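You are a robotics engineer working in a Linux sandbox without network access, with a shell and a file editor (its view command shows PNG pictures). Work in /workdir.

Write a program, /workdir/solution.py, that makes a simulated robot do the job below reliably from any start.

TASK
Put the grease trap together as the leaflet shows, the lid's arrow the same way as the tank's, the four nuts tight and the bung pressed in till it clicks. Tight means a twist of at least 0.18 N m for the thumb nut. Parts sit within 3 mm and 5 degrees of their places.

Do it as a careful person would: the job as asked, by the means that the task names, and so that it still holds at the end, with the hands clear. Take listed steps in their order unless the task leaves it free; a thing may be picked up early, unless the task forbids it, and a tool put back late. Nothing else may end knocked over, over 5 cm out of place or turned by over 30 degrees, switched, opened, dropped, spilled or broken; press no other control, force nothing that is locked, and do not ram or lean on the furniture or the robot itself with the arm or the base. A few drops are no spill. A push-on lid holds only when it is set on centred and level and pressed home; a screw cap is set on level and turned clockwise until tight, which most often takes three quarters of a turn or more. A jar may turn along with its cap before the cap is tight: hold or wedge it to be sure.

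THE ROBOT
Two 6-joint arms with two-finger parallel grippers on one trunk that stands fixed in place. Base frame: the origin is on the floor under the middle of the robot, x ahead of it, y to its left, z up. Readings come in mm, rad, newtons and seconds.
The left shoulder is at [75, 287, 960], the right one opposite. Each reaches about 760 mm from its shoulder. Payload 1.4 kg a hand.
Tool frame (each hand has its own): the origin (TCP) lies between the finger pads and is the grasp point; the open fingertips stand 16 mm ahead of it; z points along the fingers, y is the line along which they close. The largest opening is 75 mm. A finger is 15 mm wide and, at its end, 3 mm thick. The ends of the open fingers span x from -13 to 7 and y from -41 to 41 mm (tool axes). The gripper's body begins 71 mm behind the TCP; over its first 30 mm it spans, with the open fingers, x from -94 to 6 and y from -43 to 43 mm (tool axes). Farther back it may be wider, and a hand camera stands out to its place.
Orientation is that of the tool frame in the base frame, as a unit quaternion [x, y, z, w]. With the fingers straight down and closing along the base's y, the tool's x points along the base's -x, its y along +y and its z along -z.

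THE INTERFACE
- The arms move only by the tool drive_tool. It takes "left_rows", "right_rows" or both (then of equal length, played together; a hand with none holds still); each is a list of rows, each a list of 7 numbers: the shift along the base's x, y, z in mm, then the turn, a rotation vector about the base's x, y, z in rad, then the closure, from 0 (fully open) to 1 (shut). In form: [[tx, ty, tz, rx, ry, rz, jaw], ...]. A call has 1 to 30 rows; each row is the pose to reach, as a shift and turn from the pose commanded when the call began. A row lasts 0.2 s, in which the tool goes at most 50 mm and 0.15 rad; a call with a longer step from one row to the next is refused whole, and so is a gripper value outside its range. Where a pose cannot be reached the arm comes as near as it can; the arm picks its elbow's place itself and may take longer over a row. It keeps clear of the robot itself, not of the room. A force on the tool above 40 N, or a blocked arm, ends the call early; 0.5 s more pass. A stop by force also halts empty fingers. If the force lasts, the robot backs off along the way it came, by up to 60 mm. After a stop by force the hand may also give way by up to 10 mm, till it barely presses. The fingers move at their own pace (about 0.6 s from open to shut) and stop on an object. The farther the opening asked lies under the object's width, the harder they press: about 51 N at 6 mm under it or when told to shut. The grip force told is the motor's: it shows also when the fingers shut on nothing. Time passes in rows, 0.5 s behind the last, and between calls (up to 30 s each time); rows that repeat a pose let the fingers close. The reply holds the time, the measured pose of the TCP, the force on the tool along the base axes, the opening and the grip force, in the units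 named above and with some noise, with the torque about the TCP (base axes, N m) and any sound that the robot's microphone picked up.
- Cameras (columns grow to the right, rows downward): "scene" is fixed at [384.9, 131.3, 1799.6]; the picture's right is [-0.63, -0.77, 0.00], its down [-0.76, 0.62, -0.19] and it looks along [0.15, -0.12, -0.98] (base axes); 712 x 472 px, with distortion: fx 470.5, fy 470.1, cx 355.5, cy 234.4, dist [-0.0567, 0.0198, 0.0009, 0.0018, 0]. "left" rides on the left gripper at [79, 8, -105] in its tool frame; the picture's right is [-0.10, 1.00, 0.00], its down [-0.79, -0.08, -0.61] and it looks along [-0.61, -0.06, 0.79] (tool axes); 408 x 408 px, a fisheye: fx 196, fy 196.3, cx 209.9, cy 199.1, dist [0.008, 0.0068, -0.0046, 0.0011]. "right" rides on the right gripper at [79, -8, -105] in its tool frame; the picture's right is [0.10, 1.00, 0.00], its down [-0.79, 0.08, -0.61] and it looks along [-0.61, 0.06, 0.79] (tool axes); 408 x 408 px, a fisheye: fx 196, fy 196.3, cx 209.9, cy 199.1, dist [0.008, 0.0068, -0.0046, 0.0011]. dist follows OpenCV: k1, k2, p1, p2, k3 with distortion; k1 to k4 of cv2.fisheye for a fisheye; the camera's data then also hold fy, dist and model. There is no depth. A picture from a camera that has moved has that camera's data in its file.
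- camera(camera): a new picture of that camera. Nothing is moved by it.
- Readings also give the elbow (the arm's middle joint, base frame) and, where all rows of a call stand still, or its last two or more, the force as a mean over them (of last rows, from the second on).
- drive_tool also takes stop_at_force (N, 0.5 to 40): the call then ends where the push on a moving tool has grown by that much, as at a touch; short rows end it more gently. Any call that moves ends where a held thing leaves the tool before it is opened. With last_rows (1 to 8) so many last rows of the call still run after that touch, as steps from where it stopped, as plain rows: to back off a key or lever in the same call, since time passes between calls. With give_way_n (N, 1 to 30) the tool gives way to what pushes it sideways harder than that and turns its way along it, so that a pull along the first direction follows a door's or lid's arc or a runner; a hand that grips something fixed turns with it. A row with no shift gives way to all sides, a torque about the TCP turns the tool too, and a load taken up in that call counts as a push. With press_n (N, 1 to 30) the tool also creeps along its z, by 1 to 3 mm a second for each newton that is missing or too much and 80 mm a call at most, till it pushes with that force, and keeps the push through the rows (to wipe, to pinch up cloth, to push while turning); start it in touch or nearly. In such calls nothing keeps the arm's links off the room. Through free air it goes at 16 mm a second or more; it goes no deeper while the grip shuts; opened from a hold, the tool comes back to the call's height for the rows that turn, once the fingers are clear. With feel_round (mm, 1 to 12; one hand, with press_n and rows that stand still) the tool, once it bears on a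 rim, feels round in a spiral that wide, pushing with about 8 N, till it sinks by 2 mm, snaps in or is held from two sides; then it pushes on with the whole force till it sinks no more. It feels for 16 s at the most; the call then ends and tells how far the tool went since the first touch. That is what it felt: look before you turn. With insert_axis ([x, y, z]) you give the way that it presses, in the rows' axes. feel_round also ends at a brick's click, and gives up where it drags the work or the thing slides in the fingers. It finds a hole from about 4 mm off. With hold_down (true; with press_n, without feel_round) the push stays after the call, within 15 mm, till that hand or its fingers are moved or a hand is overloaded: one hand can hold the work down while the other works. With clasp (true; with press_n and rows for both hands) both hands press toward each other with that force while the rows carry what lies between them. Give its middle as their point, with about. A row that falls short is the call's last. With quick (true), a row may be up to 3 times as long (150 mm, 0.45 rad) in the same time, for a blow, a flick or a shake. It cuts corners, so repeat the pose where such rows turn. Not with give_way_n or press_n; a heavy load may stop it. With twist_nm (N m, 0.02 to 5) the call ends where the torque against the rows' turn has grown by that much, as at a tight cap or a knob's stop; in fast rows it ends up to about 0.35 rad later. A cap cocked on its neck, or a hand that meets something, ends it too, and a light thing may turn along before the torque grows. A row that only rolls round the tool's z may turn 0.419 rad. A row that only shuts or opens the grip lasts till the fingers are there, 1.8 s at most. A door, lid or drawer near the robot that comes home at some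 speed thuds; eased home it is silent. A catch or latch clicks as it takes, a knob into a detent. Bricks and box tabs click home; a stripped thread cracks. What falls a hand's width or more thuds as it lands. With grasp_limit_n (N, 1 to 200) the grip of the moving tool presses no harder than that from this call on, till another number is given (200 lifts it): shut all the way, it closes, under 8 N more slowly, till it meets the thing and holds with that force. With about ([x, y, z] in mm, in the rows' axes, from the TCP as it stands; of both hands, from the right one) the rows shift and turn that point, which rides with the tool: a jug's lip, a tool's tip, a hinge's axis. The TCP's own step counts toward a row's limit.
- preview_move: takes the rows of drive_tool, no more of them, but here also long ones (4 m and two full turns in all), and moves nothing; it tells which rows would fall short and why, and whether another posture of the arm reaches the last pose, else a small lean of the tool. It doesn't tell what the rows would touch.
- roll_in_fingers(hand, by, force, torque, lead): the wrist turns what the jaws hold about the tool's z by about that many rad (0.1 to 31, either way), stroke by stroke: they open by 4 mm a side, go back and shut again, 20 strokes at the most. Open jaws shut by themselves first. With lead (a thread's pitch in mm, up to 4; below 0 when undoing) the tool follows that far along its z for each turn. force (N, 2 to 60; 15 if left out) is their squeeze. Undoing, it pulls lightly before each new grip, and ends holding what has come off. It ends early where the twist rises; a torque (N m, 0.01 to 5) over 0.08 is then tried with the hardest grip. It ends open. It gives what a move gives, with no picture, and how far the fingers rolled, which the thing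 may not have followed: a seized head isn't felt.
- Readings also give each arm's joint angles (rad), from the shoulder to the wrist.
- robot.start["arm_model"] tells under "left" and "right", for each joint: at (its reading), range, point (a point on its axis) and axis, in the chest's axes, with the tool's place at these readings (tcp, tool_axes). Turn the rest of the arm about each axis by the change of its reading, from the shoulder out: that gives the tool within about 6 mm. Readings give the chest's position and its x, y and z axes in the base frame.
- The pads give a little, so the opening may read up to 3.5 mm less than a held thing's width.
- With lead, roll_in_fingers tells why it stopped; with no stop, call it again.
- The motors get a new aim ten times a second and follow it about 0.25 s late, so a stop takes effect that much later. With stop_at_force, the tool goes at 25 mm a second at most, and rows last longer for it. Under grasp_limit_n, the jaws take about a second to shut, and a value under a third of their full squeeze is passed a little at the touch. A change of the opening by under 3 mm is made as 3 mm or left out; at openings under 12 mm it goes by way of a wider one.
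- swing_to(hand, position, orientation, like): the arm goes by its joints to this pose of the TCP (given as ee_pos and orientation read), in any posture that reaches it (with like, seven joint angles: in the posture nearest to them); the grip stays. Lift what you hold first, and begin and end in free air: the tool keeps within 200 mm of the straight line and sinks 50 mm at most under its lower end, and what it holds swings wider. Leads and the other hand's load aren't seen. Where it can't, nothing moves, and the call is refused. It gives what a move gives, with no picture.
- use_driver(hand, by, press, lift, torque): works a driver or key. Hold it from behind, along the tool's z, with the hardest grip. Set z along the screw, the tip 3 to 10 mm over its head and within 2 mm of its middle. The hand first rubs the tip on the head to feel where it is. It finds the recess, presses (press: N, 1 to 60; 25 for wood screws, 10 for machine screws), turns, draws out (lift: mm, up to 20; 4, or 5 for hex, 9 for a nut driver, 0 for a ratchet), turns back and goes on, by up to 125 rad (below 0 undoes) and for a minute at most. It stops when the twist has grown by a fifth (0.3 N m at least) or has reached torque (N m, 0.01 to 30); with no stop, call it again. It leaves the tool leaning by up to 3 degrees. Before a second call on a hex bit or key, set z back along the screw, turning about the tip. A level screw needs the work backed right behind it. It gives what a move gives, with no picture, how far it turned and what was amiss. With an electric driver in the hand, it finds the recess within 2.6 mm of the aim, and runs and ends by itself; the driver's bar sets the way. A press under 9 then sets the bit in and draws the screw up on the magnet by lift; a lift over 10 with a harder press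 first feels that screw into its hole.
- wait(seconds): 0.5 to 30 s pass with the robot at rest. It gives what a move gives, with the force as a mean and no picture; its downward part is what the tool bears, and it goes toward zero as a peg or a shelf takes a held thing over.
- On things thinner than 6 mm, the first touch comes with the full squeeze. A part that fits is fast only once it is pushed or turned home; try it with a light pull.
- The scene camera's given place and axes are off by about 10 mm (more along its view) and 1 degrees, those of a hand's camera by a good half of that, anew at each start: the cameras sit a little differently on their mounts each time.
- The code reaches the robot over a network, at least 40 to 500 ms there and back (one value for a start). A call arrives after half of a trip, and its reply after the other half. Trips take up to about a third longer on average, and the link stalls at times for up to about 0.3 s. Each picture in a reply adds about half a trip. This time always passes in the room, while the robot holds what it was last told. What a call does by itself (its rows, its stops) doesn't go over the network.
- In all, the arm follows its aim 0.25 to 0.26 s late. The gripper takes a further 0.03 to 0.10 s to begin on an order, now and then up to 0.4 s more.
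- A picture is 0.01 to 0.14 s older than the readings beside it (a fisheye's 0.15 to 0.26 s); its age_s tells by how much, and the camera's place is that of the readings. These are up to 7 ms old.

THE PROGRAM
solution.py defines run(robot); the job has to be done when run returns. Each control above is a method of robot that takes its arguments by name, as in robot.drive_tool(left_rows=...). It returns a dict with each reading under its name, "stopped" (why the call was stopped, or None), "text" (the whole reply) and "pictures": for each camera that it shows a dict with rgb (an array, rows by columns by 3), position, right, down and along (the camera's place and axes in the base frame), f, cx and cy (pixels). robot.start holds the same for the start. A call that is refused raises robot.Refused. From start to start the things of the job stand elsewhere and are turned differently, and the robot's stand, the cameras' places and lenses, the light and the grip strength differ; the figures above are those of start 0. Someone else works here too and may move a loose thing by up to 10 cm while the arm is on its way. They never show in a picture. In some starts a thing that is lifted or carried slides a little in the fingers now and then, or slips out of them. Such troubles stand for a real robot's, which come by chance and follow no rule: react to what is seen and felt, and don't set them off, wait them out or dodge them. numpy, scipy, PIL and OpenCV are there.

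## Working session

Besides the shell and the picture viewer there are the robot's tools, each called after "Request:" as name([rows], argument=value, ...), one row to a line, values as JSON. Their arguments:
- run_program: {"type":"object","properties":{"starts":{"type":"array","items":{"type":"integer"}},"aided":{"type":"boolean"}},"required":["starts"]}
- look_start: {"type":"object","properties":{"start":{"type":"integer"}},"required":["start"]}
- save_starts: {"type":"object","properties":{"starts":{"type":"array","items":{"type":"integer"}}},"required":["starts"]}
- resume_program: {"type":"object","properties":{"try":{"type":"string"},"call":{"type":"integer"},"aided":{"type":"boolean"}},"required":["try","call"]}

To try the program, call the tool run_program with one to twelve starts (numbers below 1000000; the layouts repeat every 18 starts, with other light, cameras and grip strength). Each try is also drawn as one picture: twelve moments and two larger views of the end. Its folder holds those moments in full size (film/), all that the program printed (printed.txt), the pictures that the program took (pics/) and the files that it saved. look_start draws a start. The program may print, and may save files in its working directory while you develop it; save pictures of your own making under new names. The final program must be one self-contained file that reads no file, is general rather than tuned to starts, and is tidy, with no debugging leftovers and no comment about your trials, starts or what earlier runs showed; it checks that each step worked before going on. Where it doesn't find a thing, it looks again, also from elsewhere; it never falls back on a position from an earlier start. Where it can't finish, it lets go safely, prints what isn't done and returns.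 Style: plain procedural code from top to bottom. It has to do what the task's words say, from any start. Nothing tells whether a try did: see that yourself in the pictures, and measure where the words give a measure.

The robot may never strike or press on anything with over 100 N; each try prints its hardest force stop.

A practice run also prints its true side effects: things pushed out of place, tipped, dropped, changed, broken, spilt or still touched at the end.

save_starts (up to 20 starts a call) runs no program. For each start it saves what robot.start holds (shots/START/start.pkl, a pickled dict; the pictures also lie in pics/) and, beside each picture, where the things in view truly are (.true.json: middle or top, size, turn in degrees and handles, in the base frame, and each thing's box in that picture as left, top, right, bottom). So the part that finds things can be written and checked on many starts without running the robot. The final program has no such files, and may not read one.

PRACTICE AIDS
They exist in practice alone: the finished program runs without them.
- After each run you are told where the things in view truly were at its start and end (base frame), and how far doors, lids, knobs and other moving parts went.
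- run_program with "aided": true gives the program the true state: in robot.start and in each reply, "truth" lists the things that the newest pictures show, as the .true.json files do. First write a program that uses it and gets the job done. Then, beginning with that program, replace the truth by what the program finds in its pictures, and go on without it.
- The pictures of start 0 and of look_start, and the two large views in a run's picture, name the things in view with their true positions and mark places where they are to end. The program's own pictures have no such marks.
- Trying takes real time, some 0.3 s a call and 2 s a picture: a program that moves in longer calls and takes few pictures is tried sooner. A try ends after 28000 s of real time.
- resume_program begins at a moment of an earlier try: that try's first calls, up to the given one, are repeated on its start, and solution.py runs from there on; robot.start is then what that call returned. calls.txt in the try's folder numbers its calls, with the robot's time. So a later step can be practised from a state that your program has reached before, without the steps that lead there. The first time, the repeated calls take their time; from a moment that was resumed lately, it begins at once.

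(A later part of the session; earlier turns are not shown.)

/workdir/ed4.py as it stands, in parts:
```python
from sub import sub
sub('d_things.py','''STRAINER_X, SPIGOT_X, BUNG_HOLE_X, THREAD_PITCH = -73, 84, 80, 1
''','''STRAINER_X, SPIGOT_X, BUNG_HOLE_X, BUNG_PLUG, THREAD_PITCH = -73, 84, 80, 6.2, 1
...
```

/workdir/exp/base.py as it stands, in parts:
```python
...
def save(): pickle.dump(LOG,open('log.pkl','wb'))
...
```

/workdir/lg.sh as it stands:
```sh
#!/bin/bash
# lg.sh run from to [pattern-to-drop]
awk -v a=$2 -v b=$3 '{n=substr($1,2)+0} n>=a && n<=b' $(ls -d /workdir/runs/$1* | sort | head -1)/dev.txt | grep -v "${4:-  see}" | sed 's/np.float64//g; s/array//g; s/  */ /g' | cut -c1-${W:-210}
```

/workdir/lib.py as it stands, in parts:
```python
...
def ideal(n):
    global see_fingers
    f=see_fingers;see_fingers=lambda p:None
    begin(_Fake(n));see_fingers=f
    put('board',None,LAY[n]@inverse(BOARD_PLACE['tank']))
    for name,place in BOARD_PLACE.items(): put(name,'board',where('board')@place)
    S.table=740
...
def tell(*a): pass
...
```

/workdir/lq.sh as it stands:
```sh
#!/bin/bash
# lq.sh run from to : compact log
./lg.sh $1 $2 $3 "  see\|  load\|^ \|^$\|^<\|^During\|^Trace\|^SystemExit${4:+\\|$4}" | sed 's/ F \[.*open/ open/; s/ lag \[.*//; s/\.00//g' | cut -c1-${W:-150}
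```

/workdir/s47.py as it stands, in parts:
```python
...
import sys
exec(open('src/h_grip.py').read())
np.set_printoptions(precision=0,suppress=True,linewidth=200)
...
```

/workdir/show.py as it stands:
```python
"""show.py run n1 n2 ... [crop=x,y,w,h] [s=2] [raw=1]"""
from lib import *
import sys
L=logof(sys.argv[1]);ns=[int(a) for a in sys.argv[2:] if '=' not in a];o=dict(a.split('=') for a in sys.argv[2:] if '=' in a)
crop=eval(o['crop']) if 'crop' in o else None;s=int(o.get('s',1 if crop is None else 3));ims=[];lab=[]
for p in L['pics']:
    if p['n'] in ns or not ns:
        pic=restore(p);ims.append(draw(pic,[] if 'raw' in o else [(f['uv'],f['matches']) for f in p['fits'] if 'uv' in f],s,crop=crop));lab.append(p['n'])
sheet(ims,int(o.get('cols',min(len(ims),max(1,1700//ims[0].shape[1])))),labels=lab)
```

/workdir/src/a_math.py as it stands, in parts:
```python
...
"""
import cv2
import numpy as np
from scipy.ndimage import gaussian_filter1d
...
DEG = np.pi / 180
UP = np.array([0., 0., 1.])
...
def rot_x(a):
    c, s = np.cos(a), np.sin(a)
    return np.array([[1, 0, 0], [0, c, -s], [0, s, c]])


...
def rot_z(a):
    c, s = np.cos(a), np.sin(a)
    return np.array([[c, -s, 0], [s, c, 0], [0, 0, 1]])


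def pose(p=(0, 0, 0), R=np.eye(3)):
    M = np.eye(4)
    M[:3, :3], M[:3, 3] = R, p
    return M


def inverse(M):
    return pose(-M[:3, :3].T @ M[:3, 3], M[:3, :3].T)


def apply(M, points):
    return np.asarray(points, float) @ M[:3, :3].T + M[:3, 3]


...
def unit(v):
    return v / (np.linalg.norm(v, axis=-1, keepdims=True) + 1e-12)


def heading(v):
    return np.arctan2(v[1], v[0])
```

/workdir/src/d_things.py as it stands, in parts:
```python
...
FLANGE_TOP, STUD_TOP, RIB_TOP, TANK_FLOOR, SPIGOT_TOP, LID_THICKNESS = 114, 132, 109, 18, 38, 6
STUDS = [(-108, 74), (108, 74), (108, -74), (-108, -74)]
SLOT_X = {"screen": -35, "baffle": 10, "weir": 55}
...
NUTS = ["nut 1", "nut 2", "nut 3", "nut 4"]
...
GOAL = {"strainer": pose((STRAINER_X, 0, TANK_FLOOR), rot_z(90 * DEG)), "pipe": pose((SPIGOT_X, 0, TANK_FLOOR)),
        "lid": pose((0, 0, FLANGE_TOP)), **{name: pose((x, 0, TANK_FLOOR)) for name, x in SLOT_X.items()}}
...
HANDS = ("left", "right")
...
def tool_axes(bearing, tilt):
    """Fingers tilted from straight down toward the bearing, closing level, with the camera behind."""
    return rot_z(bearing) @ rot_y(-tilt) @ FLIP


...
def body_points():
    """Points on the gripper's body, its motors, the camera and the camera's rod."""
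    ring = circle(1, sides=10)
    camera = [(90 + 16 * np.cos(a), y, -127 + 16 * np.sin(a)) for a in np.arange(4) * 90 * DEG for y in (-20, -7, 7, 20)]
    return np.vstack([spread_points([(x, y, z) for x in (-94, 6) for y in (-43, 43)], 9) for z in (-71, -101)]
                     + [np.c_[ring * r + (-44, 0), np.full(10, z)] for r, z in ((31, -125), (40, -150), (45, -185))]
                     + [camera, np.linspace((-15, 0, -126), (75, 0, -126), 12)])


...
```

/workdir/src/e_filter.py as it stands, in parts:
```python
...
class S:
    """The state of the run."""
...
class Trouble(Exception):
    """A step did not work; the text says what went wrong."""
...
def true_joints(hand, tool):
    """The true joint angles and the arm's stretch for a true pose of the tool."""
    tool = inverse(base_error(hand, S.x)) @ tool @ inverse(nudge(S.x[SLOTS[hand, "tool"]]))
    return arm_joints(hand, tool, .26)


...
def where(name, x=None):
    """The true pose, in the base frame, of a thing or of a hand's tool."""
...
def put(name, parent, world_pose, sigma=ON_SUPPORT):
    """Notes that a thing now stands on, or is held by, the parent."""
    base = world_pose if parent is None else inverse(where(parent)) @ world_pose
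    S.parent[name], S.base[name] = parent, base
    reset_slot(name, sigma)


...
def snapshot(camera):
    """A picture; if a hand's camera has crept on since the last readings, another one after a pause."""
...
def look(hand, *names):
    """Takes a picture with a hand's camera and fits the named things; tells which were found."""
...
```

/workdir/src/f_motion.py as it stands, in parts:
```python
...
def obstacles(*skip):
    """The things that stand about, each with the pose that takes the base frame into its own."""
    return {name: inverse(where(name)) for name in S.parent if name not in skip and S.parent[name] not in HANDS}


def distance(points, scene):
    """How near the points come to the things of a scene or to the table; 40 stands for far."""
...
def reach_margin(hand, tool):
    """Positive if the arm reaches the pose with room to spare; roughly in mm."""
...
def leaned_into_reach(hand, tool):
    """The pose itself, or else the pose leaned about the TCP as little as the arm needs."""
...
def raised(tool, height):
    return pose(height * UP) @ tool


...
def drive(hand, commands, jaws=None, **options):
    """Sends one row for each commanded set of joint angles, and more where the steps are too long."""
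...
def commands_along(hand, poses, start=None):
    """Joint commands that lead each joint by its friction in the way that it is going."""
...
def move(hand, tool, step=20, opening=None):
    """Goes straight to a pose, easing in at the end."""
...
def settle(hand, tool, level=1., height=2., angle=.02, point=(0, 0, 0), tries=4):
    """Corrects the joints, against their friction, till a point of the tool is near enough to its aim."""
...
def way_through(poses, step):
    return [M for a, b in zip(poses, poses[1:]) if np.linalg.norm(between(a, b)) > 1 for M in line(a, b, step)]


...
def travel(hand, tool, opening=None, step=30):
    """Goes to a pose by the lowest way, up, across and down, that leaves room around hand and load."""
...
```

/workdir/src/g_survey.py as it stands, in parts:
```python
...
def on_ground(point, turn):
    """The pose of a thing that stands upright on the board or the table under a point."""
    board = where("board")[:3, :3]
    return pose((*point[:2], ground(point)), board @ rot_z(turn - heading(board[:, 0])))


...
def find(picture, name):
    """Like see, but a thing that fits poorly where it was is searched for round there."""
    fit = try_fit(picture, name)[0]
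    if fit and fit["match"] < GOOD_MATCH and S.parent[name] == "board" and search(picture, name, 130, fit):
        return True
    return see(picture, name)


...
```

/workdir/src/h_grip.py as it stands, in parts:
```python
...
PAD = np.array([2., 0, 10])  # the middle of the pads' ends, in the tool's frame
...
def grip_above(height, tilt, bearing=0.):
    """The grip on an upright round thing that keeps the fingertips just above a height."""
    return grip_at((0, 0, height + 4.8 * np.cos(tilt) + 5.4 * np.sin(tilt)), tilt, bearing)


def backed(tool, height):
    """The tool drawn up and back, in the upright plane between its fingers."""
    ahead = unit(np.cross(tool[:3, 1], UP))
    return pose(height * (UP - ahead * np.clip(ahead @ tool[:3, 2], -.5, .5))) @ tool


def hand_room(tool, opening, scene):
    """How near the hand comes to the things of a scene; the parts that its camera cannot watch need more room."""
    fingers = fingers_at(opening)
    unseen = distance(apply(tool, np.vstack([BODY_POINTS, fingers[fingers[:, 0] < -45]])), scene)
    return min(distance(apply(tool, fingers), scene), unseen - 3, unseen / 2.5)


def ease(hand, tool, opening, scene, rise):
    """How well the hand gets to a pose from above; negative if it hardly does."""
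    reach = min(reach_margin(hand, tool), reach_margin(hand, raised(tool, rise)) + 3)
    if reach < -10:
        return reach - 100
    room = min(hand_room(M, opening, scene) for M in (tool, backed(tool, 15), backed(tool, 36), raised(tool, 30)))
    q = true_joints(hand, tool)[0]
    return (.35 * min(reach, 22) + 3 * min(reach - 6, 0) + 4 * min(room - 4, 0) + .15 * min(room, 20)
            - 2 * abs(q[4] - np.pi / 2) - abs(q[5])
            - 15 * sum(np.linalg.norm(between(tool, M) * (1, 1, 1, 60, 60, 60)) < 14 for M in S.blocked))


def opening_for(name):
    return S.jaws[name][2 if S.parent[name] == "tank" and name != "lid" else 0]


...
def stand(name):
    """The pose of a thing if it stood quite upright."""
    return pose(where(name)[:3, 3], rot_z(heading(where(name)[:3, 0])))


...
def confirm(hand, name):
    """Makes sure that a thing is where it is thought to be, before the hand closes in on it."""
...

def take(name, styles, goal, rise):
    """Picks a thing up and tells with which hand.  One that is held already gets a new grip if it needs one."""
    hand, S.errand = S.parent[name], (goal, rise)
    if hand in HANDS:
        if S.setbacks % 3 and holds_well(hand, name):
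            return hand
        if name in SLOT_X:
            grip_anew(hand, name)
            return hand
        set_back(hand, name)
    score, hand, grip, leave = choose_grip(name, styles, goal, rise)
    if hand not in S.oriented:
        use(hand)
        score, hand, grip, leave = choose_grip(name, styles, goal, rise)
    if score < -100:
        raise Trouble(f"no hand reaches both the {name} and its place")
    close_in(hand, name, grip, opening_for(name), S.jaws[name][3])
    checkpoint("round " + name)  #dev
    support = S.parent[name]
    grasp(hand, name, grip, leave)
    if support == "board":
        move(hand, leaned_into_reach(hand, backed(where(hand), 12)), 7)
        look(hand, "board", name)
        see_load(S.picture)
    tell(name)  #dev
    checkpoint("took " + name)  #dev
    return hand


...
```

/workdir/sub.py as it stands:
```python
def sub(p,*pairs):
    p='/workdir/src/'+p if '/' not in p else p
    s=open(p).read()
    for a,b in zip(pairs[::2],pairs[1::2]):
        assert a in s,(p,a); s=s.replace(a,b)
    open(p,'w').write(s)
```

```bash
cd /workdir; cp -r src src_ctx9; python3 - <<'E'
from sub import sub
sub('a_math.py','import cv2\n','from itertools import product\n\nimport cv2\n')
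sub('h_grip.py','''def take(name, styles, goal, rise):''','''def rake_out(name):
    """Sweeps a small thing out from under the tank's flange with the shut fingers, leaned away from the wall."""
    spot = apply(inverse(where("tank")), where(name)[:3, 3])
    inward = pose(R=where("tank")[:3, :3] @ rot_z(heading(np.clip(spot[:2], -WALL, WALL) - spot[:2])))
    scene, options = obstacles(name), []
    for hand, side, turn, tilt, lean, depth in product(HANDS, (1, -1), (60, 75, 90, 105), (-5, 10, 25, 40),
                                                       (25, 30, 35, 40), (10, 13, 17, 22)):
        axes = rot_z(side * turn * DEG) @ rot_x(-side * lean * DEG) @ tool_axes(0, tilt * DEG)
        flank = rot_z((turn - 90) * DEG)[:, 0]
        behind = np.array([depth, 3 + 22 * flank[1], 15])
        points = [(depth - 35, -28, 50), (depth, -28, 15), behind, behind - (depth + 30) * flank]
        path = [inward @ pose(np.multiply(p, (1, side, 1)), axes) @ pose(-PAD) for p in points]
        poses = [pose(where(name)[:3, 3]) @ M for M in path]
        reach = min(reach_margin(hand, M) for M in poses)
        if reach > -4:
            room = min(hand_room(M, 0, scene) for M in poses)
            options.append((min(reach, 20) / 4 + 6 * min(room - 3.5, 0) + depth - .2 * lean, hand, path))
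            options[-1] += ((side, turn, tilt, lean, depth, round(reach), round(room, 1)),)  #dev
    if not options:
        raise Trouble(f"no hand gets behind the {name}")
    log("rake", spot, *[(round(o[0], 1), o[1], o[3]) for o in sorted(options, key=lambda option: -option[0])[:2]])  #dev
    options = [o[:3] for o in options]  #dev
    _, hand, path = max(options, key=lambda option: option[0])
    use(hand)
    travel(hand, pose(where(name)[:3, 3]) @ path[0], 0)
    confirm(hand, name)
    move(hand, pose(where(name)[:3, 3]) @ path[1], 7)
    for _ in range(2):
        look(hand, "board", "tank", name)
        settle(hand, pose(where(name)[:3, 3]) @ path[1], 1, 1.5, .02, PAD)
    poses = [pose(where(name)[:3, 3]) @ M for M in path]
    tell(name)  #dev
    drive(hand, commands_along(hand, way_through(poses[1:], 5)))
    put(name, "board", on_ground(apply(where(hand), PAD) + 21 * unit(poses[3] - poses[2])[:3, 3], 0), (4, 4, .3, .005, .005, .03))
    move(hand, leaned_into_reach(hand, raised(where(hand), 35)), 7)
    find(snapshot(hand), name)
    tell(name)  #dev


def take(name, styles, goal, rise):''',
'''    if score < -100:
''','''    if name in ("bung", *NUTS) and distance(where(name)[None, :3, 3] + FLANGE_TOP * UP, {"tank": inverse(where("tank"))}) < 40:
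        if S.parent[name] == "board" and hand_room(stand(name) @ grip, opening_for(name), obstacles(name)) < 2:
            rake_out(name)
            raise Trouble(f"the {name} stood too near the tank")
    if score < -100:
''')
sub('d_things.py','STUDS = [','WALL = np.array([109, 64])\nSTUDS = [')
sub('h_grip.py','21 * unit(poses[3] - poses[2])[:3, 3]','21 * unit((poses[3] - poses[2])[:3, 3])')
E
cat > s48.py <<'E'
exec(open("lib.py").read())
import sys,time
exec(open('src/h_grip.py').read())
np.set_printoptions(precision=0,suppress=True,linewidth=200)
class Stop(Exception): pass
def use(h): raise Stop
def checkpoint(*a): pass
_log=log
def log(*a):
    if a[0]=='plan': print('  plan %.1f %s tilt %.0f room %s'%(a[2],a[3],a[6],a[9]),end=' ')
    else: _log(*a)
styles = [(grip_above(4, tilt * DEG), .1 * tilt + max(tilt - 40, 0)) for tilt in (0, 10, 20, 25, 30, 35, 40, 45)]
for n in eval(sys.argv[1]):
  ideal(n);S.oriented=list(HANDS);print('layout',n)
  for a,g in GOAL.items(): put(a,'tank',where('tank')@g)
  for k,nut in enumerate(['nut 1','nut 2','nut 4']): put(nut,'tank',where('tank')@pose((*STUDS[k],120)))
  for spot in eval(sys.argv[2]):
    name='nut 3';put(name,'board',where('tank')@pose((*spot,0)));t0=time.time()
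    def close_in(*a): print(spot,'normal');raise Stop
    try: take(name,styles,pose((*STUDS[3],125)),25)
    except Stop: pass
    except Trouble as t: print(spot,t)
E
time python3 s48.py "1,11,14" "[(0,-88),(45,-112),(-40,-99),(-50,-114),(-30,-128),(-30,-140)]" | sed 's/np.float64//g'
```

```text
layout 1
  plan -17.5 left tilt 0 room -4.0 rake [ -0. -88.   0.] (10.0, 'left', (-1, 75, 25, 40, 13, 35, (4.1))) ((8.9), 'left', (-1, 105, -5, 40, 13, 78, (3.3)))
  plan -8.2 left tilt 0 room -1.7 rake [  45. -112.    0.] (21.0, 'left', (-1, 60, 40, 30, 22, 46, (5.6))) (21.0, 'left', (-1, 75, 25, 30, 22, 83, (4.1)))
  plan -14.3 left tilt 0 room -3.2 rake [-40. -99.   0.] (19.0, 'left', (-1, 105, -5, 40, 22, 39, (4.1))) ((18.4), 'left', (-1, 90, -5, 40, 22, 84, (3.4)))
  plan 0.6 left tilt 0 room 0.5 rake [ -50. -114.    0.] (21.0, 'left', (-1, 105, -5, 30, 22, 55, (4.0))) (19.0, 'left', (-1, 75, -5, 40, 22, 117, (3.8)))
  plan 10.4 left tilt 0 room 2.8 (-30, -128) normal
  plan 11.4 left tilt 0 room 2.8 (-30, -140) normal
layout 11
  plan -17.4 left tilt 0 room -4.0 rake [ -0. -88.   0.] ((6.1), 'left', (-1, 90, 10, 40, 13, 167, (2.8))) ((5.0), 'left', (-1, 75, 25, 35, 10, 148, (3.0)))
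  plan -8.2 left tilt 0 room -1.7 rake [  45. -112.    0.] ((17.9), 'right', (1, 75, 40, 25, 22, 33, (2.8))) ((17.9), 'left', (-1, 75, 40, 25, 22, 134, (2.8)))
  plan -14.2 left tilt 0 room -3.2 rake [-40. -99.   0.] ((11.2), 'right', (1, 75, 40, 30, 17, 85, (2.7))) (11.0, 'left', (-1, 90, -5, 35, 13, 138, (3.5)))
  plan 7.0 left tilt 0 room 2.8 (-50, -114) normal
  plan 10.5 left tilt 0 room 2.8 (-30, -128) normal
  plan 11.5 left tilt 0 room 2.8 (-30, -140) normal
layout 14
  plan -17.3 left tilt 0 room -4.0 rake [  0. -88.   0.] (10.0, 'left', (-1, 60, 40, 40, 13, 46, (3.9))) (10.0, 'left', (-1, 75, 25, 40, 13, 72, (4.1)))
  plan -8.1 left tilt 0 room -1.7 rake [  45. -112.    0.] (21.0, 'left', (-1, 60, 40, 30, 22, 84, (5.6))) (21.0, 'left', (-1, 75, 25, 30, 22, 120, (4.1)))
  plan -14.2 left tilt 0 room -3.2 rake [-40. -99.   0.] (19.0, 'left', (-1, 90, 10, 40, 22, 59, (3.6))) (19.0, 'left', (-1, 105, -5, 40, 22, 79, (4.1)))
  plan 7.5 left tilt 0 room 2.8 (-50, -114) normal
  plan 10.6 left tilt 0 room 2.8 (-30, -128) normal
  plan 11.6 left tilt 0 room 2.8 (-30, -140) normal
real	0m46.294s
user	0m45.988s
sys	0m0.193s
```

```bash
cd /workdir; python3 - <<'E'
from sub import sub
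sub('h_grip.py','''    if name in ("bung", *NUTS) and distance(where(name)[None, :3, 3] + FLANGE_TOP * UP, {"tank": inverse(where("tank"))}) < 40:
        if S.parent[name] == "board" and hand_room(stand(name) @ grip, opening_for(name), obstacles(name)) < 2:
            rake_out(name)
            raise Trouble(f"the {name} stood too near the tank")
''','''    if name in ("bung", *NUTS) and S.parent[name] == "board":
        if room_from_above(stand(name) @ grip, opening_for(name), obstacles("trunk", "board", "bung", *NUTS)) < 2:
            rake_out(name)
            raise Trouble(f"the {name} stood too near the tank")
''','''def ease(hand, tool''','''def room_from_above(tool, opening, scene):
    return min(hand_room(M, opening, scene) for M in (tool, backed(tool, 15), backed(tool, 36), raised(tool, 30)))


def ease(hand, tool''','''    room = min(hand_room(M, opening, scene) for M in (tool, backed(tool, 15), backed(tool, 36), raised(tool, 30)))
    q = true_joints(hand, tool)[0]
''','''    room, q = room_from_above(tool, opening, scene), true_joints(hand, tool)[0]
''')
sub('d_things.py','for z in (-71, -101)]','for z in (-71, -86, -101)]')
E
cat s45.py; python3 s45.py 33 | cut -c1-200 | head -70
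```

```text
"""every SLID: scores and the belief's error before and after"""
import re,glob,sys,numpy as np
np.set_printoptions(precision=1,suppress=True,linewidth=220)
num=lambda s:np.array([float(x) for x in re.findall(r'-?\d+\.?\d*',s)])
for f in sorted(glob.glob('runs/0[3-9][0-9]_*/dev.txt')):
    if int(f[5:8])<int(sys.argv[1]): continue
    L=open(f).read().split('\n');last={}
    for i,l in enumerate(L):
        m=re.match(r'\[(\d+)\]\s+truth (\w+)( \d)? (\[.*?\]) yaw (\S+) tilt (\S+) \| belief (\[.*?\]) yaw (\S+) tilt (\S+)',l)
        if m:
            e=np.r_[num(m[7])-num(m[4]),float(m[9])-float(m[6])]
            back=[x for x in L[max(i-4,0):i] if x.startswith('[%s]'%m[1])]
            if any('SLID' in x for x in back):
                ld=[x for x in back if ' load ' in x][-1];v=num(ld.split('(',1)[1])
                if len(v)==18: print(f[5:-8],m[1],m[2],'gain %.1f'%(v[11]-v[2]),'match %.2f %.2f'%(v[1],v[10]),'step',v[12:],'err before',last.get(m[2]),'after',e)
            last[m[2]]=e
034_start6 112 screen gain 2.7 match 0.80 0.83 step [ 0.3 -3.3 -4.9 -2.1 -0.3  0.3] err before [0.2 0.2 5.1 1.4] after [ 0.3 -1.7  0.8 -0.4]
034_start6 117 screen gain 4.3 match 0.76 0.83 step [-0.   3.9  3.   2.7  0.1  0. ] err before [ 0.3 -1.7  0.8 -0.4] after [-0.1  0.2  3.8  1.5]
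034_start6 230 strainer gain 7.2 match 0.77 0.81 step [ 2.9 -0.3  2.5  0.  -2.7 -0.1] err before [0.2 1.8 0.9 0. ] after [-0.9  2.3  2.9  1.1]
034_start6 235 strainer gain 11.3 match 0.79 0.79 step [ 2.6 -0.3  0.7 -0.1 -1.5 -0.1] err before [-0.9  2.3  2.9  1.1] after [0.3 3.7 3.7 1.7]
034_start6 240 strainer gain 14.0 match 0.78 0.80 step [ 1.1 -0.3  0.9 -0.1 -1.2 -0.1] err before [0.3 3.7 3.7 1.7] after [-0.3  2.8  4.3  0.7]
034_start6 245 strainer gain 29.3 match 0.81 0.83 step [-3.  -0.  -2.1 -0.   1.6 -0. ] err before [-0.3  2.8  4.3  0.7] after [-0.4  0.8  2.3 -1.4]
034_start6 268 pipe gain 2.4 match 0.88 0.89 step [-1.8 -0.5  0.1 -0.3  0.5 -0. ] err before [-0.6 -2.9  1.1 -0.4] after [-0.2 -1.7  1.   0.9]
035_start1 90 weir gain 14.1 match 0.78 0.87 step [-0.4 -2.6 -4.2 -2.6  0.1  0.4] err before [0.2 2.  2.6 0.2] after [0.6 2.6 1.6 0.8]
035_start1 99 weir gain 2.3 match 0.86 0.87 step [-0.2 -1.3 -1.9 -1.5  0.1  0.2] err before [-0.1  2.3  2.   0.3] after [0.6 4.4 5.2 3.4]
035_start1 104 weir gain 12.3 match 0.86 0.86 step [-0.1 -3.5 -3.7 -3.4  0.   0.2] err before [0.6 4.4 5.2 3.4] after [-0.3  4.2  0.7  0.5]
035_start1 136 strainer gain 8.3 match 0.72 0.73 step [ 0.5  0.1  1.9 -0.1 -0.5 -0.4] err before [-0.6  0.  -0.2 -0.2] after [ 0.1  0.3  2.1 -0.5]
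035_start1 183 strainer gain 12.6 match 0.71 0.74 step [-0.3 -3.4 -6.3 -0.3 -0.2  0.2] err before [0.  0.  0.9 1.3] after [ 3.  -0.7 -4.9 -0.5]
035_start1 188 strainer gain 2.3 match 0.71 0.71 step [-0.2  7.4  0.1  4.7 -0.   0.1] err before [ 3.1  0.  -4.6 -1.5] after [-0.3 -0.2 -4.9  2.7]
035_start1 193 strainer gain 15.2 match 0.60 0.72 step [-0.3 -7.8  0.3 -4.8 -0.   0. ] err before [-0.3 -0.2 -4.9  2.7] after [ 4.2 -0.4 -4.9  1.3]
035_start1 197 strainer gain 2.1 match 0.71 0.73 step [-0.1  1.3  0.4  0.7 -0.1  0.1] err before [ 4.2 -0.4 -4.9  1.3] after [ 2.6 -0.7 -4.6 -0.7]
035_start1 199 strainer gain 4.8 match 0.72 0.75 step [ 0.1  2.6  0.6  1.5 -0.1  0. ] err before [ 2.6 -0.7 -4.6 -0.7] after [ 1.2 -0.3 -4.1  0.6]
035_start1 228 pipe gain 2.2 match 0.78 0.83 step [-3.7  0.   0.6  0.1  0.7  0. ] err before [ 1.  -0.5  0.9 -0.8] after [-2.2 -0.2  1.6 -0.1]
035_start1 257 pipe gain 2.3 match 0.82 0.84 step [-1.8  0.1  0.2 -0.   0.4  0. ] err before [-2.  -0.4  1.6 -1. ] after [-3.4  0.1  1.6 -1.5]
035_start1 264 pipe gain 3.3 match 0.87 0.88 step [ 4.9 -0.  -0.6  0.  -1.   0. ] err before [-3.6 -0.7  0.9 -1.9] after [ 0.5 -0.3  0.7 -0.6]
035_start1 266 pipe gain 3.1 match 0.80 0.82 step [-3.4  0.1  0.5  0.   0.7  0. ] err before [ 0.5 -0.3  0.7 -0.6] after [-2.6  0.2  1.5  0.1]
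035_start1 332 nut gain 1.8 match 0.85 0.88 step [-1.7 -0.4  1.1 -0.6  2.8 -0. ] err before [-1.1  0.3 -1.1  0.5] after [-0.8  0.7  0.3  2.7]
035_start1 431 nut gain 4.4 match 0.66 0.80 step [-1.5 -1.3  0.9  0.2 -0.3 -0. ] err before [ 2.   2.2 -0.5 -0.5] after [-0.9 -0.8  1.2  0.2]
035_start6 84 screen gain 1.6 match 0.69 0.77 step [-0.3  5.8  4.3  4.2  0.3 -0.3] err before [ 0.6 -0.8 -0.1 -1.2] after [0.4 1.1 4.5 3.6]
035_start6 89 screen gain 1.9 match 0.81 0.81 step [-0.2 -1.4 -1.6 -1.4  0.1 -0.2] err before [0.4 1.1 4.5 3.6] after [0.4 1.3 2.7 2.4]
035_start6 344 nut gain 1.6 match 0.57 0.63 step [-0.2  0.1  0.7  1.1 -1.1 -0. ] err before [-0.4  1.2  1.5  0.1] after [-2.  -1.3  1.6  1.1]
036_start0 215 pipe gain 2.3 match 0.82 0.82 step [-2.5 -1.6  0.9 -1.5  2.   0.1] err before [ 0.8 -0.2  1.1  0.4] after [-1.2 -0.7  1.4  1.4]
036_start14 40 screen gain 2.3 match 0.76 0.79 step [ 0.2  4.1  2.3  2.9 -0.   0.1] err before [ 2.7 -1.7 -0.1  0.2] after [ 2.   1.7 -0.8  2.5]
036_start14 66 screen gain 4.9 match 0.84 0.85 step [ 0.  -2.1  0.6 -1.8  0.   0.1] err before [0.5 3.3 0.  3.6] after [0.9 3.5 1.4 2.5]
036_start14 150 weir gain 3.2 match 0.87 0.88 step [-0.5 -1.6  0.5 -2.3  0.3  0.4] err before [ 1.6 -0.6  0.2  0.3] after [ 0.3  0.   1.3 -2.1]
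037_start0 269 pipe gain 3.3 match 0.79 0.81 step [-1.9 -0.8  0.6 -1.1  1.8  0. ] err before [ 1.4 -0.6  1.4 -0.1] after [ 0.4 -0.4  2.6  1. ]
037_start0 764 nut gain 2.4 match 0.76 0.83 step [ 0.4  0.2 -1.5  1.1 -3.5 -0. ] err before [-2.5  1.4 -1.3  0.4] after [-2.6 -1.6 -2.4  3.1]
037_start14 97 weir gain 2.4 match 0.86 0.87 step [-0.7 -2.3  0.2 -2.9  0.3  0.6] err before [ 1.9 -2.1  0.  -0.3] after [ 0.  -0.5  0.7 -2.7]
037_start14 225 lid gain 71.1 match 0.42 0.88 step [  5.4  -0.1  -0.2   0.  -15.9  -0.2] err before [-1.1  0.7  1.4  0.1] after [-0.6 -0.9  1.6  0.2]
037_start14 234 lid gain 74.4 match 0.46 0.86 step [-2.1 -0.1  0.6 -0.2  5.7 -0.1] err before [ 1.5 -0.7  1.   0.9] after [ 0.5  0.1  1.5 -0.3]
037_start14 301 lid gain 11.8 match 0.87 0.87 step [-0.6  0.2  0.3  0.2  1.3 -0.1] err before [ 0.8 -0.7  1.1  1.6] after [ 0.7 -0.4  0.2 -0.6]
038_start14 111 weir gain 5.6 match 0.88 0.88 step [-0.6 -1.3  1.8 -2.1  0.3  0.4] err before [ 0.8  0.  -1.   0. ] after [ 0.6  0.2  0.6 -1.9]
038_start6 501 nut gain 1.6 match 0.83 0.83 step [ 0.2 -0.3  0.1  1.4  0.3  0. ] err before [-0.7  0.6  0.6  0.4] after [-0.4  0.   0.6  1.3]
038_start6 693 nut gain 1.9 match 0.86 0.89 step [-0.9 -0.5  0.5 -1.2  2.3  0. ] err before [-0.5 -0.5 -1.9  0. ] after [-0.3 -1.5 -1.2  1.7]
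038_start6 716 nut gain 1.6 match 0.88 0.89 step [-1.2 -0.8  1.  -1.7  3.  -0. ] err before [-1.2 -0.4 -0.1 -2.1] after [-1.   0.   0.1  3. ]
038_start6 832 nut gain 2.3 match 0.76 0.83 step [-0.6 -1.3  0.5 -0.7  0.  -0. ] err before [-0.7  0.8 -1.   0.4] after [-1.3  0.3 -0.4  0.2]
038_start6 837 nut gain 2.9 match 0.71 0.78 step [-0.4 -1.3  0.6  1.  -0.3 -0. ] err before [ 0.   0.8 -0.3 -0.5] after [ 0.2 -0.2  0.1  0.8]
038_start6 957 bung gain 3.5 match 0.59 0.70 step [ 0.9 -1.8  0.8  2.7  1.5 -0. ] err before [-1.  -0.4  0.5 -0.7] after [ 0.2 -2.4  1.1  1.6]
038_start6 1002 bung gain 2.2 match 0.59 0.72 step [ 0.5 -0.8  0.1  4.7  2.8 -0. ] err before [-1.   0.6 -0.3  0. ] after [-0.2 -0.6 -0.7  3.9]
038_start6 1042 bung gain 11.0 match 0.51 0.61 step [-0.3 -0.1 -4.1 -1.7 -1.   0. ] err before [-0.9  2.3  2.4 -1.3] after [-4.   2.1 -1.1 -1.5]
038_start6 1049 bung gain 6.5 match 0.67 0.75 step [ 1.4 -2.3  1.   3.2  1.9  0. ] err before [-2.3  2.8 -1.7 -0.8] after [-1.5  0.5 -0.3  1. ]
038_start6 1055 bung gain 1.5 match 0.72 0.73 step [ 0.5 -0.6  0.6  2.   1.1  0. ] err before [-0.4  0.1 -0.5 -4.4] after [-0.3 -0.8 -0.2 -2.7]
038_start6 1092 bung gain 3.3 match 0.63 0.71 step [ 1.9 -3.1  1.3 -3.3 -1.8  0. ] err before [-1.9 -0.2 -0.4 -0.7] after [ 0.6 -1.7  1.   3.1]
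038_start6 1097 bung gain 2.0 match 0.65 0.68 step [ 1.  -1.7  0.5 -0.9 -0.6 -0. ] err before [ 0.6 -1.7  1.   3.1] after [ 1.6 -2.9  2.4  2.6]
038_start6 1146 bung gain 2.8 match 0.66 0.75 step [ 2.1 -3.6  1.4 -3.7 -2.2  0. ] err before [-1.4 -0.5 -0.2 -0.3] after [ 0.4 -2.1  1.9  3.4]
038_start6 1167 bung gain 1.5 match 0.70 0.73 step [ 0.8 -1.1  0.4 -0.9 -0.5 -0. ] err before [ 0.5 -2.2  1.8  1.5] after [ 0.6 -3.2  1.8 -1.5]
039_start112 92 weir gain 9.5 match 0.86 0.89 step [-0.2  0.2 -3.1 -0.2  0.2  0.2] err before [0.7 3.6 0.1 0.5] after [ 1.1  3.4 -0.6 -0.1]
039_start112 129 strainer gain 8.4 match 0.74 0.77 step [ 1.2 -0.2  0.9 -0.1 -1.   0. ] err before [ 1.5 -0.7 -0.1  0.8] after [ 0.   0.6  1.2 -0.3]
039_start112 418 nut gain 1.7 match 0.74 0.78 step [-1.7 -1.5  1.  -0.9  0.9 -0. ] err before [-1.8 -0.6 -0.1  0.2] after [-0.8 -1.9  1.6  1.2]
039_start112 525 nut gain 1.9 match 0.88 0.89 step [-0.6 -0.2  0.  -0.5  2.2 -0. ] err before [ 0.4 -0.4 -0.6  0.3] after [ 0.1 -0.3 -1.6  2. ]
039_start113 63 screen gain 6.5 match 0.75 0.77 step [-0.2 -1.7 -6.5 -1.6  0.1  0.2] err before [0.9 1.  0.4 0.6] after [ 0.4 -1.3  4.9 -1.1]
039_start113 70 screen gain 3.0 match 0.78 0.80 step [-0.4  0.5 -4.4 -0.6  0.1  0.1] err before [ 0.9 -1.   4.6 -1.4] after [ 0.3 -0.2  0.3 -2.3]
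039_start113 187 strainer gain 2.2 match 0.84 0.86 step [ 1.4 -0.1 -0.3  0.2 -1.1  0.6] err before [0.5 0.8 1.6 0.3] after [0.6 2.  0.6 1.2]
039_start113 249 pipe gain 14.0 match 0.67 0.83 step [-0.7 -0.4 -9.4 -0.4  0.5  0. ] err before [1.1 1.9 0.8 0.1] after [ 1.6  1.9  1.  -0.1]
039_start113 564 nut gain 9.6 match 0.79 0.80 step [ 0.  -0.  -2.   0.3  0.1 -0. ] err before [-1.3  0.7  0.1  0.2] after [ 1.1 -1.4  0.7  0.5]
039_start113 811 nut gain 1.5 match 0.89 0.90 step [ 0.3 -1.3  1.   0.1 -0.  -0. ] err before [-0.7 -0.6 -1.7 -0.1] after [-0.3  0.2 -0.6  0.3]
039_start116 92 weir gain 2.7 match 0.80 0.81 step [-0.4  1.8  2.3  1.1  0.3  0.3] err before [ 1.4  0.5 -1.5  0.6] after [-0.1  1.2  3.   0.7]
039_start119 23 screen gain 1.6 match 0.83 0.83 step [ 0.  -4.6 -4.9 -3.3 -0.2  0.1] err before [0.  1.1 1.  0.2] after [ 0.2 -0.5 -4.  -2.8]
039_start119 28 screen gain 3.9 match 0.78 0.79 step [-0.1 -1.7 -1.6 -1.2 -0.  -0. ] err before [ 0.2 -0.5 -4.  -2.8] after [ 0.5 -0.4 -5.8 -4.2]
039_start119 33 screen gain 5.6 match 0.75 0.79 step [ 0.1  2.1  1.8  1.5 -0.1  0. ] err before [ 0.5 -0.4 -5.8 -4.2] after [ 0.3  0.7 -3.9 -3. ]
039_start119 173 strainer gain 4.7 match 0.77 0.78 step [ 1.4 -0.2  2.   0.1 -1.5  0. ] err before [0.1 1.2 0.5 0.5] after [0.4 1.  2.3 1.2]
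039_start119 236 pipe gain 4.5 match 0.77 0.80 step [ 1.9  0.1  2.3 -0.   0.1  0. ] err before [-0.4 -1.5  0.1  0.8] after [ 1.9 -1.6  2.9 -0.8]
039_start119 309 nut gain 2.0 match 0.70 0.72 step [-0.5 -0.8  0.3 -1.1  0.8 -0. ] err before [-0.1 -1.2 -0.3  0.2] after [-0.3 -0.1 -0.4  1.2]
039_start119 411 nut gain 1.5 match 0.72 0.74 step [ 0.5 -1.4  1.2  0.6  0.1 -0. ] err before [-1.9  1.9 -1.3  0.4] after [ 0.2 -0.2  0.3  0.2]
039_start119 636 nut gain 2.7 match 0.88 0.90 step [-1.6 -1.6  2.2 -1.7  1.9 -0. ] err before [-0.5 -1.6 -1.4 -0.7] after [-1.2 -1.4  1.1  3. ]
039_start119 754 bung gain 1.7 match 0.86 0.87 step [ 0.7  0.3  1.  -0.3  1.4 -0. ] err before [0.1 0.4 1.8 0.2] after [1.1 0.9 2.1 1.5]
```

```bash
cd /workdir; grep -h "on stud\|nut placed\|TROUBLE" runs/039_start1{12,13,19,22}/dev.txt | sed 's/ F \[.*//' | cut -c1-70 | paste -sd' ' | sed 's/== nut placed . t=[0-9]* real=[0-9]*/\n/g; s/\[[0-9]*\] //g; s/on stud//g' | cut -c1-200; W=170 ./lq.sh 039_start125 462 545
```

```text
 0.76 -7.50 
 TROUBLE far right nut the nut 3 has moved  1.76 -6.46 
  2.86 -0.08  0.60 -5.85 
 TROUBLE near left nut the left arm was stopped: stopped in row 1 TROUBLE near left nut the left arm was stopped: stopped in row 7 TROUBLE near left nut the left arm was stopped: stopped in row 7 TROU
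 TROUBLE far right nut the nut 3 has moved  0.38 -6.06 
  0.51 -7.54 
 TROUBLE near left nut the left arm was stopped: stopped in row 1 TROUBLE near left nut the left arm was stopped: stopped in row 1 TROUBLE near left nut the left arm was stopped: stopped in row 1 TROU
  0.58 -6.55 
  1.14 -7.72 
  1.89 -5.84 
 TROUBLE bung the bung does not find its hole TROUBLE bung the bung does not find its hole TROUBLE bung the bung does not find its hole TROUBLE bung the bung is not in the fingers TROUBLE bung the bun
  0.90 -6.27 
  1.84 -5.63 
  3.45 -0.48  1.17 -3.21  1.26 -6.04 

[466] turned 6.38 True 0.30 0.37 -2.46 [0.4 0.3 0. ] open 26.20 grip 31.10
[466] truth nut 3 [-108. 73.6 119. ] yaw 8 tilt 0 | belief [-107.1 73.5 117.5] yaw 0.4 tilt 0.7
[468] == done far left nut t=694 real=585
[468] == done sliding the tank's left end back t=694 real=585
[468] far 1 521.19
[468] plan nut 1 7.89 left lean 0.0 [ 0. -0. 10.6] 25 take reach/room 58 2.90 short 0 leave reach/room [32, 22] 9.40
[468] plan nut 2 7.22 left lean 0.0 [ 0. 0. 11.] 35 take reach/room 70 3 short 0 leave reach/room [76, 66] 9.50
[468] plan nut 4 9.54 left lean 0.0 [ 0. -0. 10.9] 30 take reach/room 116 3 short 0 leave reach/room [54, 44] 9.50
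[468] plan nut 4 9.54 left lean 0.0 [ 0. -0. 10.9] 30 take reach/room 116 3 short 0 leave reach/room [54, 44] 9.50
[470] crept 1.71
[475] truth nut 4 [ 56.7 -146.7 0. ] yaw 0 tilt 0 | belief [ 56.1 -146.8 -0.4] yaw -0.1 tilt 0.3
[477] closing in [ 0.4 -0.1 0.8 0.1 -0.1 -0.3] open 40.30 grip 0.10
[477] closed in [ 0.4 -0.1 0.8 0.1 -0.1 -0.3]
[477] == round nut 4 t=711 real=596
[478] shut open 26.20 grip 54.70
[479] lifted 0 26.74 [-0.2 1.1 -0.7 -0.1 -0.1 -0.3] open 26.20 grip 53.70
[481] SLID
[481] holds 3.26 9.06 8.84
[481] truth nut 4 [ 46.7 -149. 35. ] yaw 0 tilt 1 | belief [ 45.5 -149.9 35.3] yaw -29.9 tilt 3.4
[481] == took nut 4 t=716 real=600
[484] truth nut 4 [104.5 75.2 149. ] yaw 30 tilt 2 | belief [104.6 73. 149.7] yaw 0.0 tilt 0.6
[486] truth nut 4 [104.6 76.7 132. ] yaw 31 tilt 2 | belief [104.8 73.7 132.7] yaw 0.2 tilt 0.5
[489] truth nut 4 [107.4 76.5 134. ] yaw 30 tilt 3 | belief [107.9 74.1 133.6] yaw -0.8 tilt 0.4
[491] SLID
[491] holds 6.25 9.01 8.69
[491] truth nut 4 [108. 74.4 125. ] yaw 30 tilt 0 | belief [106.4 70.9 125.9] yaw -0.0 tilt 2.8
[491] on stud 3.91 -6.06 open 26.20 grip 53.70
[491] TROUBLE far right nut the nut does not find its stud
[491] == trouble far right nut t=730 real=616
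[492] far 1 521.60
[492] holds 6.25 9.01 8.69
[495] truth nut 4 [107.4 76.5 149. ] yaw 30 tilt 2 | belief [105.9 73.3 150.4] yaw 0.1 tilt 0.8
[497] truth nut 4 [107.4 76.5 134. ] yaw 30 tilt 3 | belief [106.1 72.4 135.2] yaw -0.0 tilt 0.3
[502] truth nut 4 [110.3 77.8 133. ] yaw 30 tilt 3 | belief [108.9 75. 135. ] yaw -0.1 tilt 0.6
[507] crept 1.68
[509] truth nut 4 [109.6 78.5 136. ] yaw 30 tilt 4 | belief [107.4 74.7 136.7] yaw 0.0 tilt 0.8
[511] truth nut 4 [110.3 77.8 136. ] yaw 30 tilt 4 | belief [108.5 74. 137. ] yaw -0.2 tilt 0.8
[513] truth nut 4 [106.9 80.1 132. ] yaw 31 tilt 3 | belief [105.4 76.1 132.9] yaw 0.3 tilt 0.2
[513] on stud 3.33 0.85 open 26.20 grip 54.50
[515] truth nut 4 [107.5 79.3 132. ] yaw 30 tilt 3 | belief [105.8 76.7 132.9] yaw -0.1 tilt 0.6
[515] on stud 3.49 0.92 open 26.20 grip 53.90
[517] truth nut 4 [106.8 78.7 132. ] yaw 31 tilt 3 | belief [105.5 75.8 133. ] yaw 0.4 tilt 0.3
[517] on stud 3.16 0.96 open 26.20 grip 53.90
[519] truth nut 4 [107.5 79.3 132. ] yaw 31 tilt 3 | belief [106.1 75.8 133. ] yaw 0.4 tilt 0.4
[519] on stud 2.61 1.02 open 26.20 grip 53.40
[521] truth nut 4 [108.9 79.3 132. ] yaw 31 tilt 4 | belief [107.5 76.4 133.1] yaw 0.3 tilt 0.7
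[521] on stud 2.48 1.11 open 26.20 grip 54.40
[521] TROUBLE far right nut the nut does not find its stud
[521] == trouble far right nut t=772 real=660
[522] far 1 521.29
[522] holds 6.25 9 8.68
[525] truth nut 4 [106.7 77.3 151. ] yaw 30 tilt 3 | belief [105.4 73.9 152.3] yaw -0.1 tilt 0.3
[527] truth nut 4 [107.4 76.5 133. ] yaw 30 tilt 3 | belief [105.3 72.8 134.1] yaw 0.1 tilt 0.3
[532] truth nut 4 [110.3 77.8 133. ] yaw 30 tilt 3 | belief [108.8 74.4 133.4] yaw -0.5 tilt 0.6
[534] truth nut 4 [110.3 77.8 132. ] yaw 30 tilt 3 | belief [108.4 73.8 133.2] yaw -0.6 tilt 0.4
[536] truth nut 4 [109.5 77.1 132. ] yaw 30 tilt 3 | belief [107.9 73.9 133.2] yaw 0.0 tilt 0.3
[536] on stud 0.09 1.16 open 26.20 grip 54.60
[538] truth nut 4 [109.6 78.5 132. ] yaw 30 tilt 3 | belief [108.1 74.9 133. ] yaw 0.2 tilt 0.5
[538] on stud 0.96 1.01 open 26.20 grip 54
[540] truth nut 4 [109.6 78.5 132. ] yaw 30 tilt 3 | belief [107.7 74.8 133. ] yaw 0.1 tilt 0.6
[540] on stud 0.87 1 open 26.20 grip 53.90
[542] truth nut 4 [108.9 79.3 132. ] yaw 30 tilt 3 | belief [107.8 75.7 132.9] yaw -0.2 tilt 0.4
[542] on stud 1.76 0.91 open 26.20 grip 54.20
[544] truth nut 4 [108.9 79.3 132. ] yaw 30 tilt 3 | belief [107.5 75.3 133.1] yaw 0.1 tilt 0.4
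[544] on stud 1.44 1.12 open 26.20 grip 54
[544] TROUBLE far right nut the nut does not find its stud
[544] == trouble far right nut t=809 real=699
[545] far 1 521.26
```

```bash
cd /workdir; cat s40.py; python3 show.py 039_start125 481 486 491 crop=160,150,100,90 s=5; cp v/a.png v/b.png; python3 show.py 039_start125 481 486 491 crop=160,150,100,90 s=5 raw=1; python3 -c "
from PIL import Image
a=Image.open('v/a.png');b=Image.open('v/b.png');c=Image.new('RGB',(a.width,a.height*2));c.paste(a,(0,0));c.paste(b,(0,a.height));c.save('v/a.png')"
```

```text
from lib import *
from scipy.optimize import minimize
L=logof('038_start6')
P={p['n']:p for p in L['pics']}
def model(v,held):
    rf,z0,z1,rk,zt,rp,zp=v[:7]
    parts=[prism(circle(rf),z0,z1,ORANGE),prism(circle(rk),z1,zt,bottom=False)]
    if held: parts.append(prism(circle(rp),zp,z0,ORANGE,top=False))
    return joined(*parts)
D=[]
for n,held in [(941,0),(943,0),(946,0),(981,0),(983,0),(986,0),(950,1),(955,1),(990,1),(993,1),(995,1)]:
    if n not in P: print('no',n);continue
    pic=restore(P[n]);M=inverse(camera_at('right'))@where('bung');D.append((n,held,pic,M,blockers('right',('bung',)),(inverse(where('bung'))@where('right'))[:3,1]))
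def score(v,verbose=False):
    tot=0
    for n,held,pic,M,bl,y in D:
        part=model(v,held)
        if held:
            A=np.eye(4);A[:3,:3]-=np.outer(y,y)*v[7]/10;part['edges'][:,:3]=apply(A,part['edges'][:,:3])
        f=refine_edges(pic,part,M,M,np.diag(1/np.square([1,1,.5,.005,.005,.005])),bl)
        tot+=f['score']/f['count']*50
        if verbose: print(n,held,f['count'],round(f['match'],2),round(f['score'],1),between(M,f['pose'])[:3])
    return tot
v=np.array([14.7,8,11.5,8.8,24.5,9.5,1.5,1.]);best=score(v)
for step in (.8,.4,.4,.2):
    for k in range(8):
        for s in (1,-1):
            while True:
                w=v.copy();w[k]+=s*step;t=score(w)
                if t>best: v,best=w,t
                else: break
    print(v,best)
score(v,True)
```

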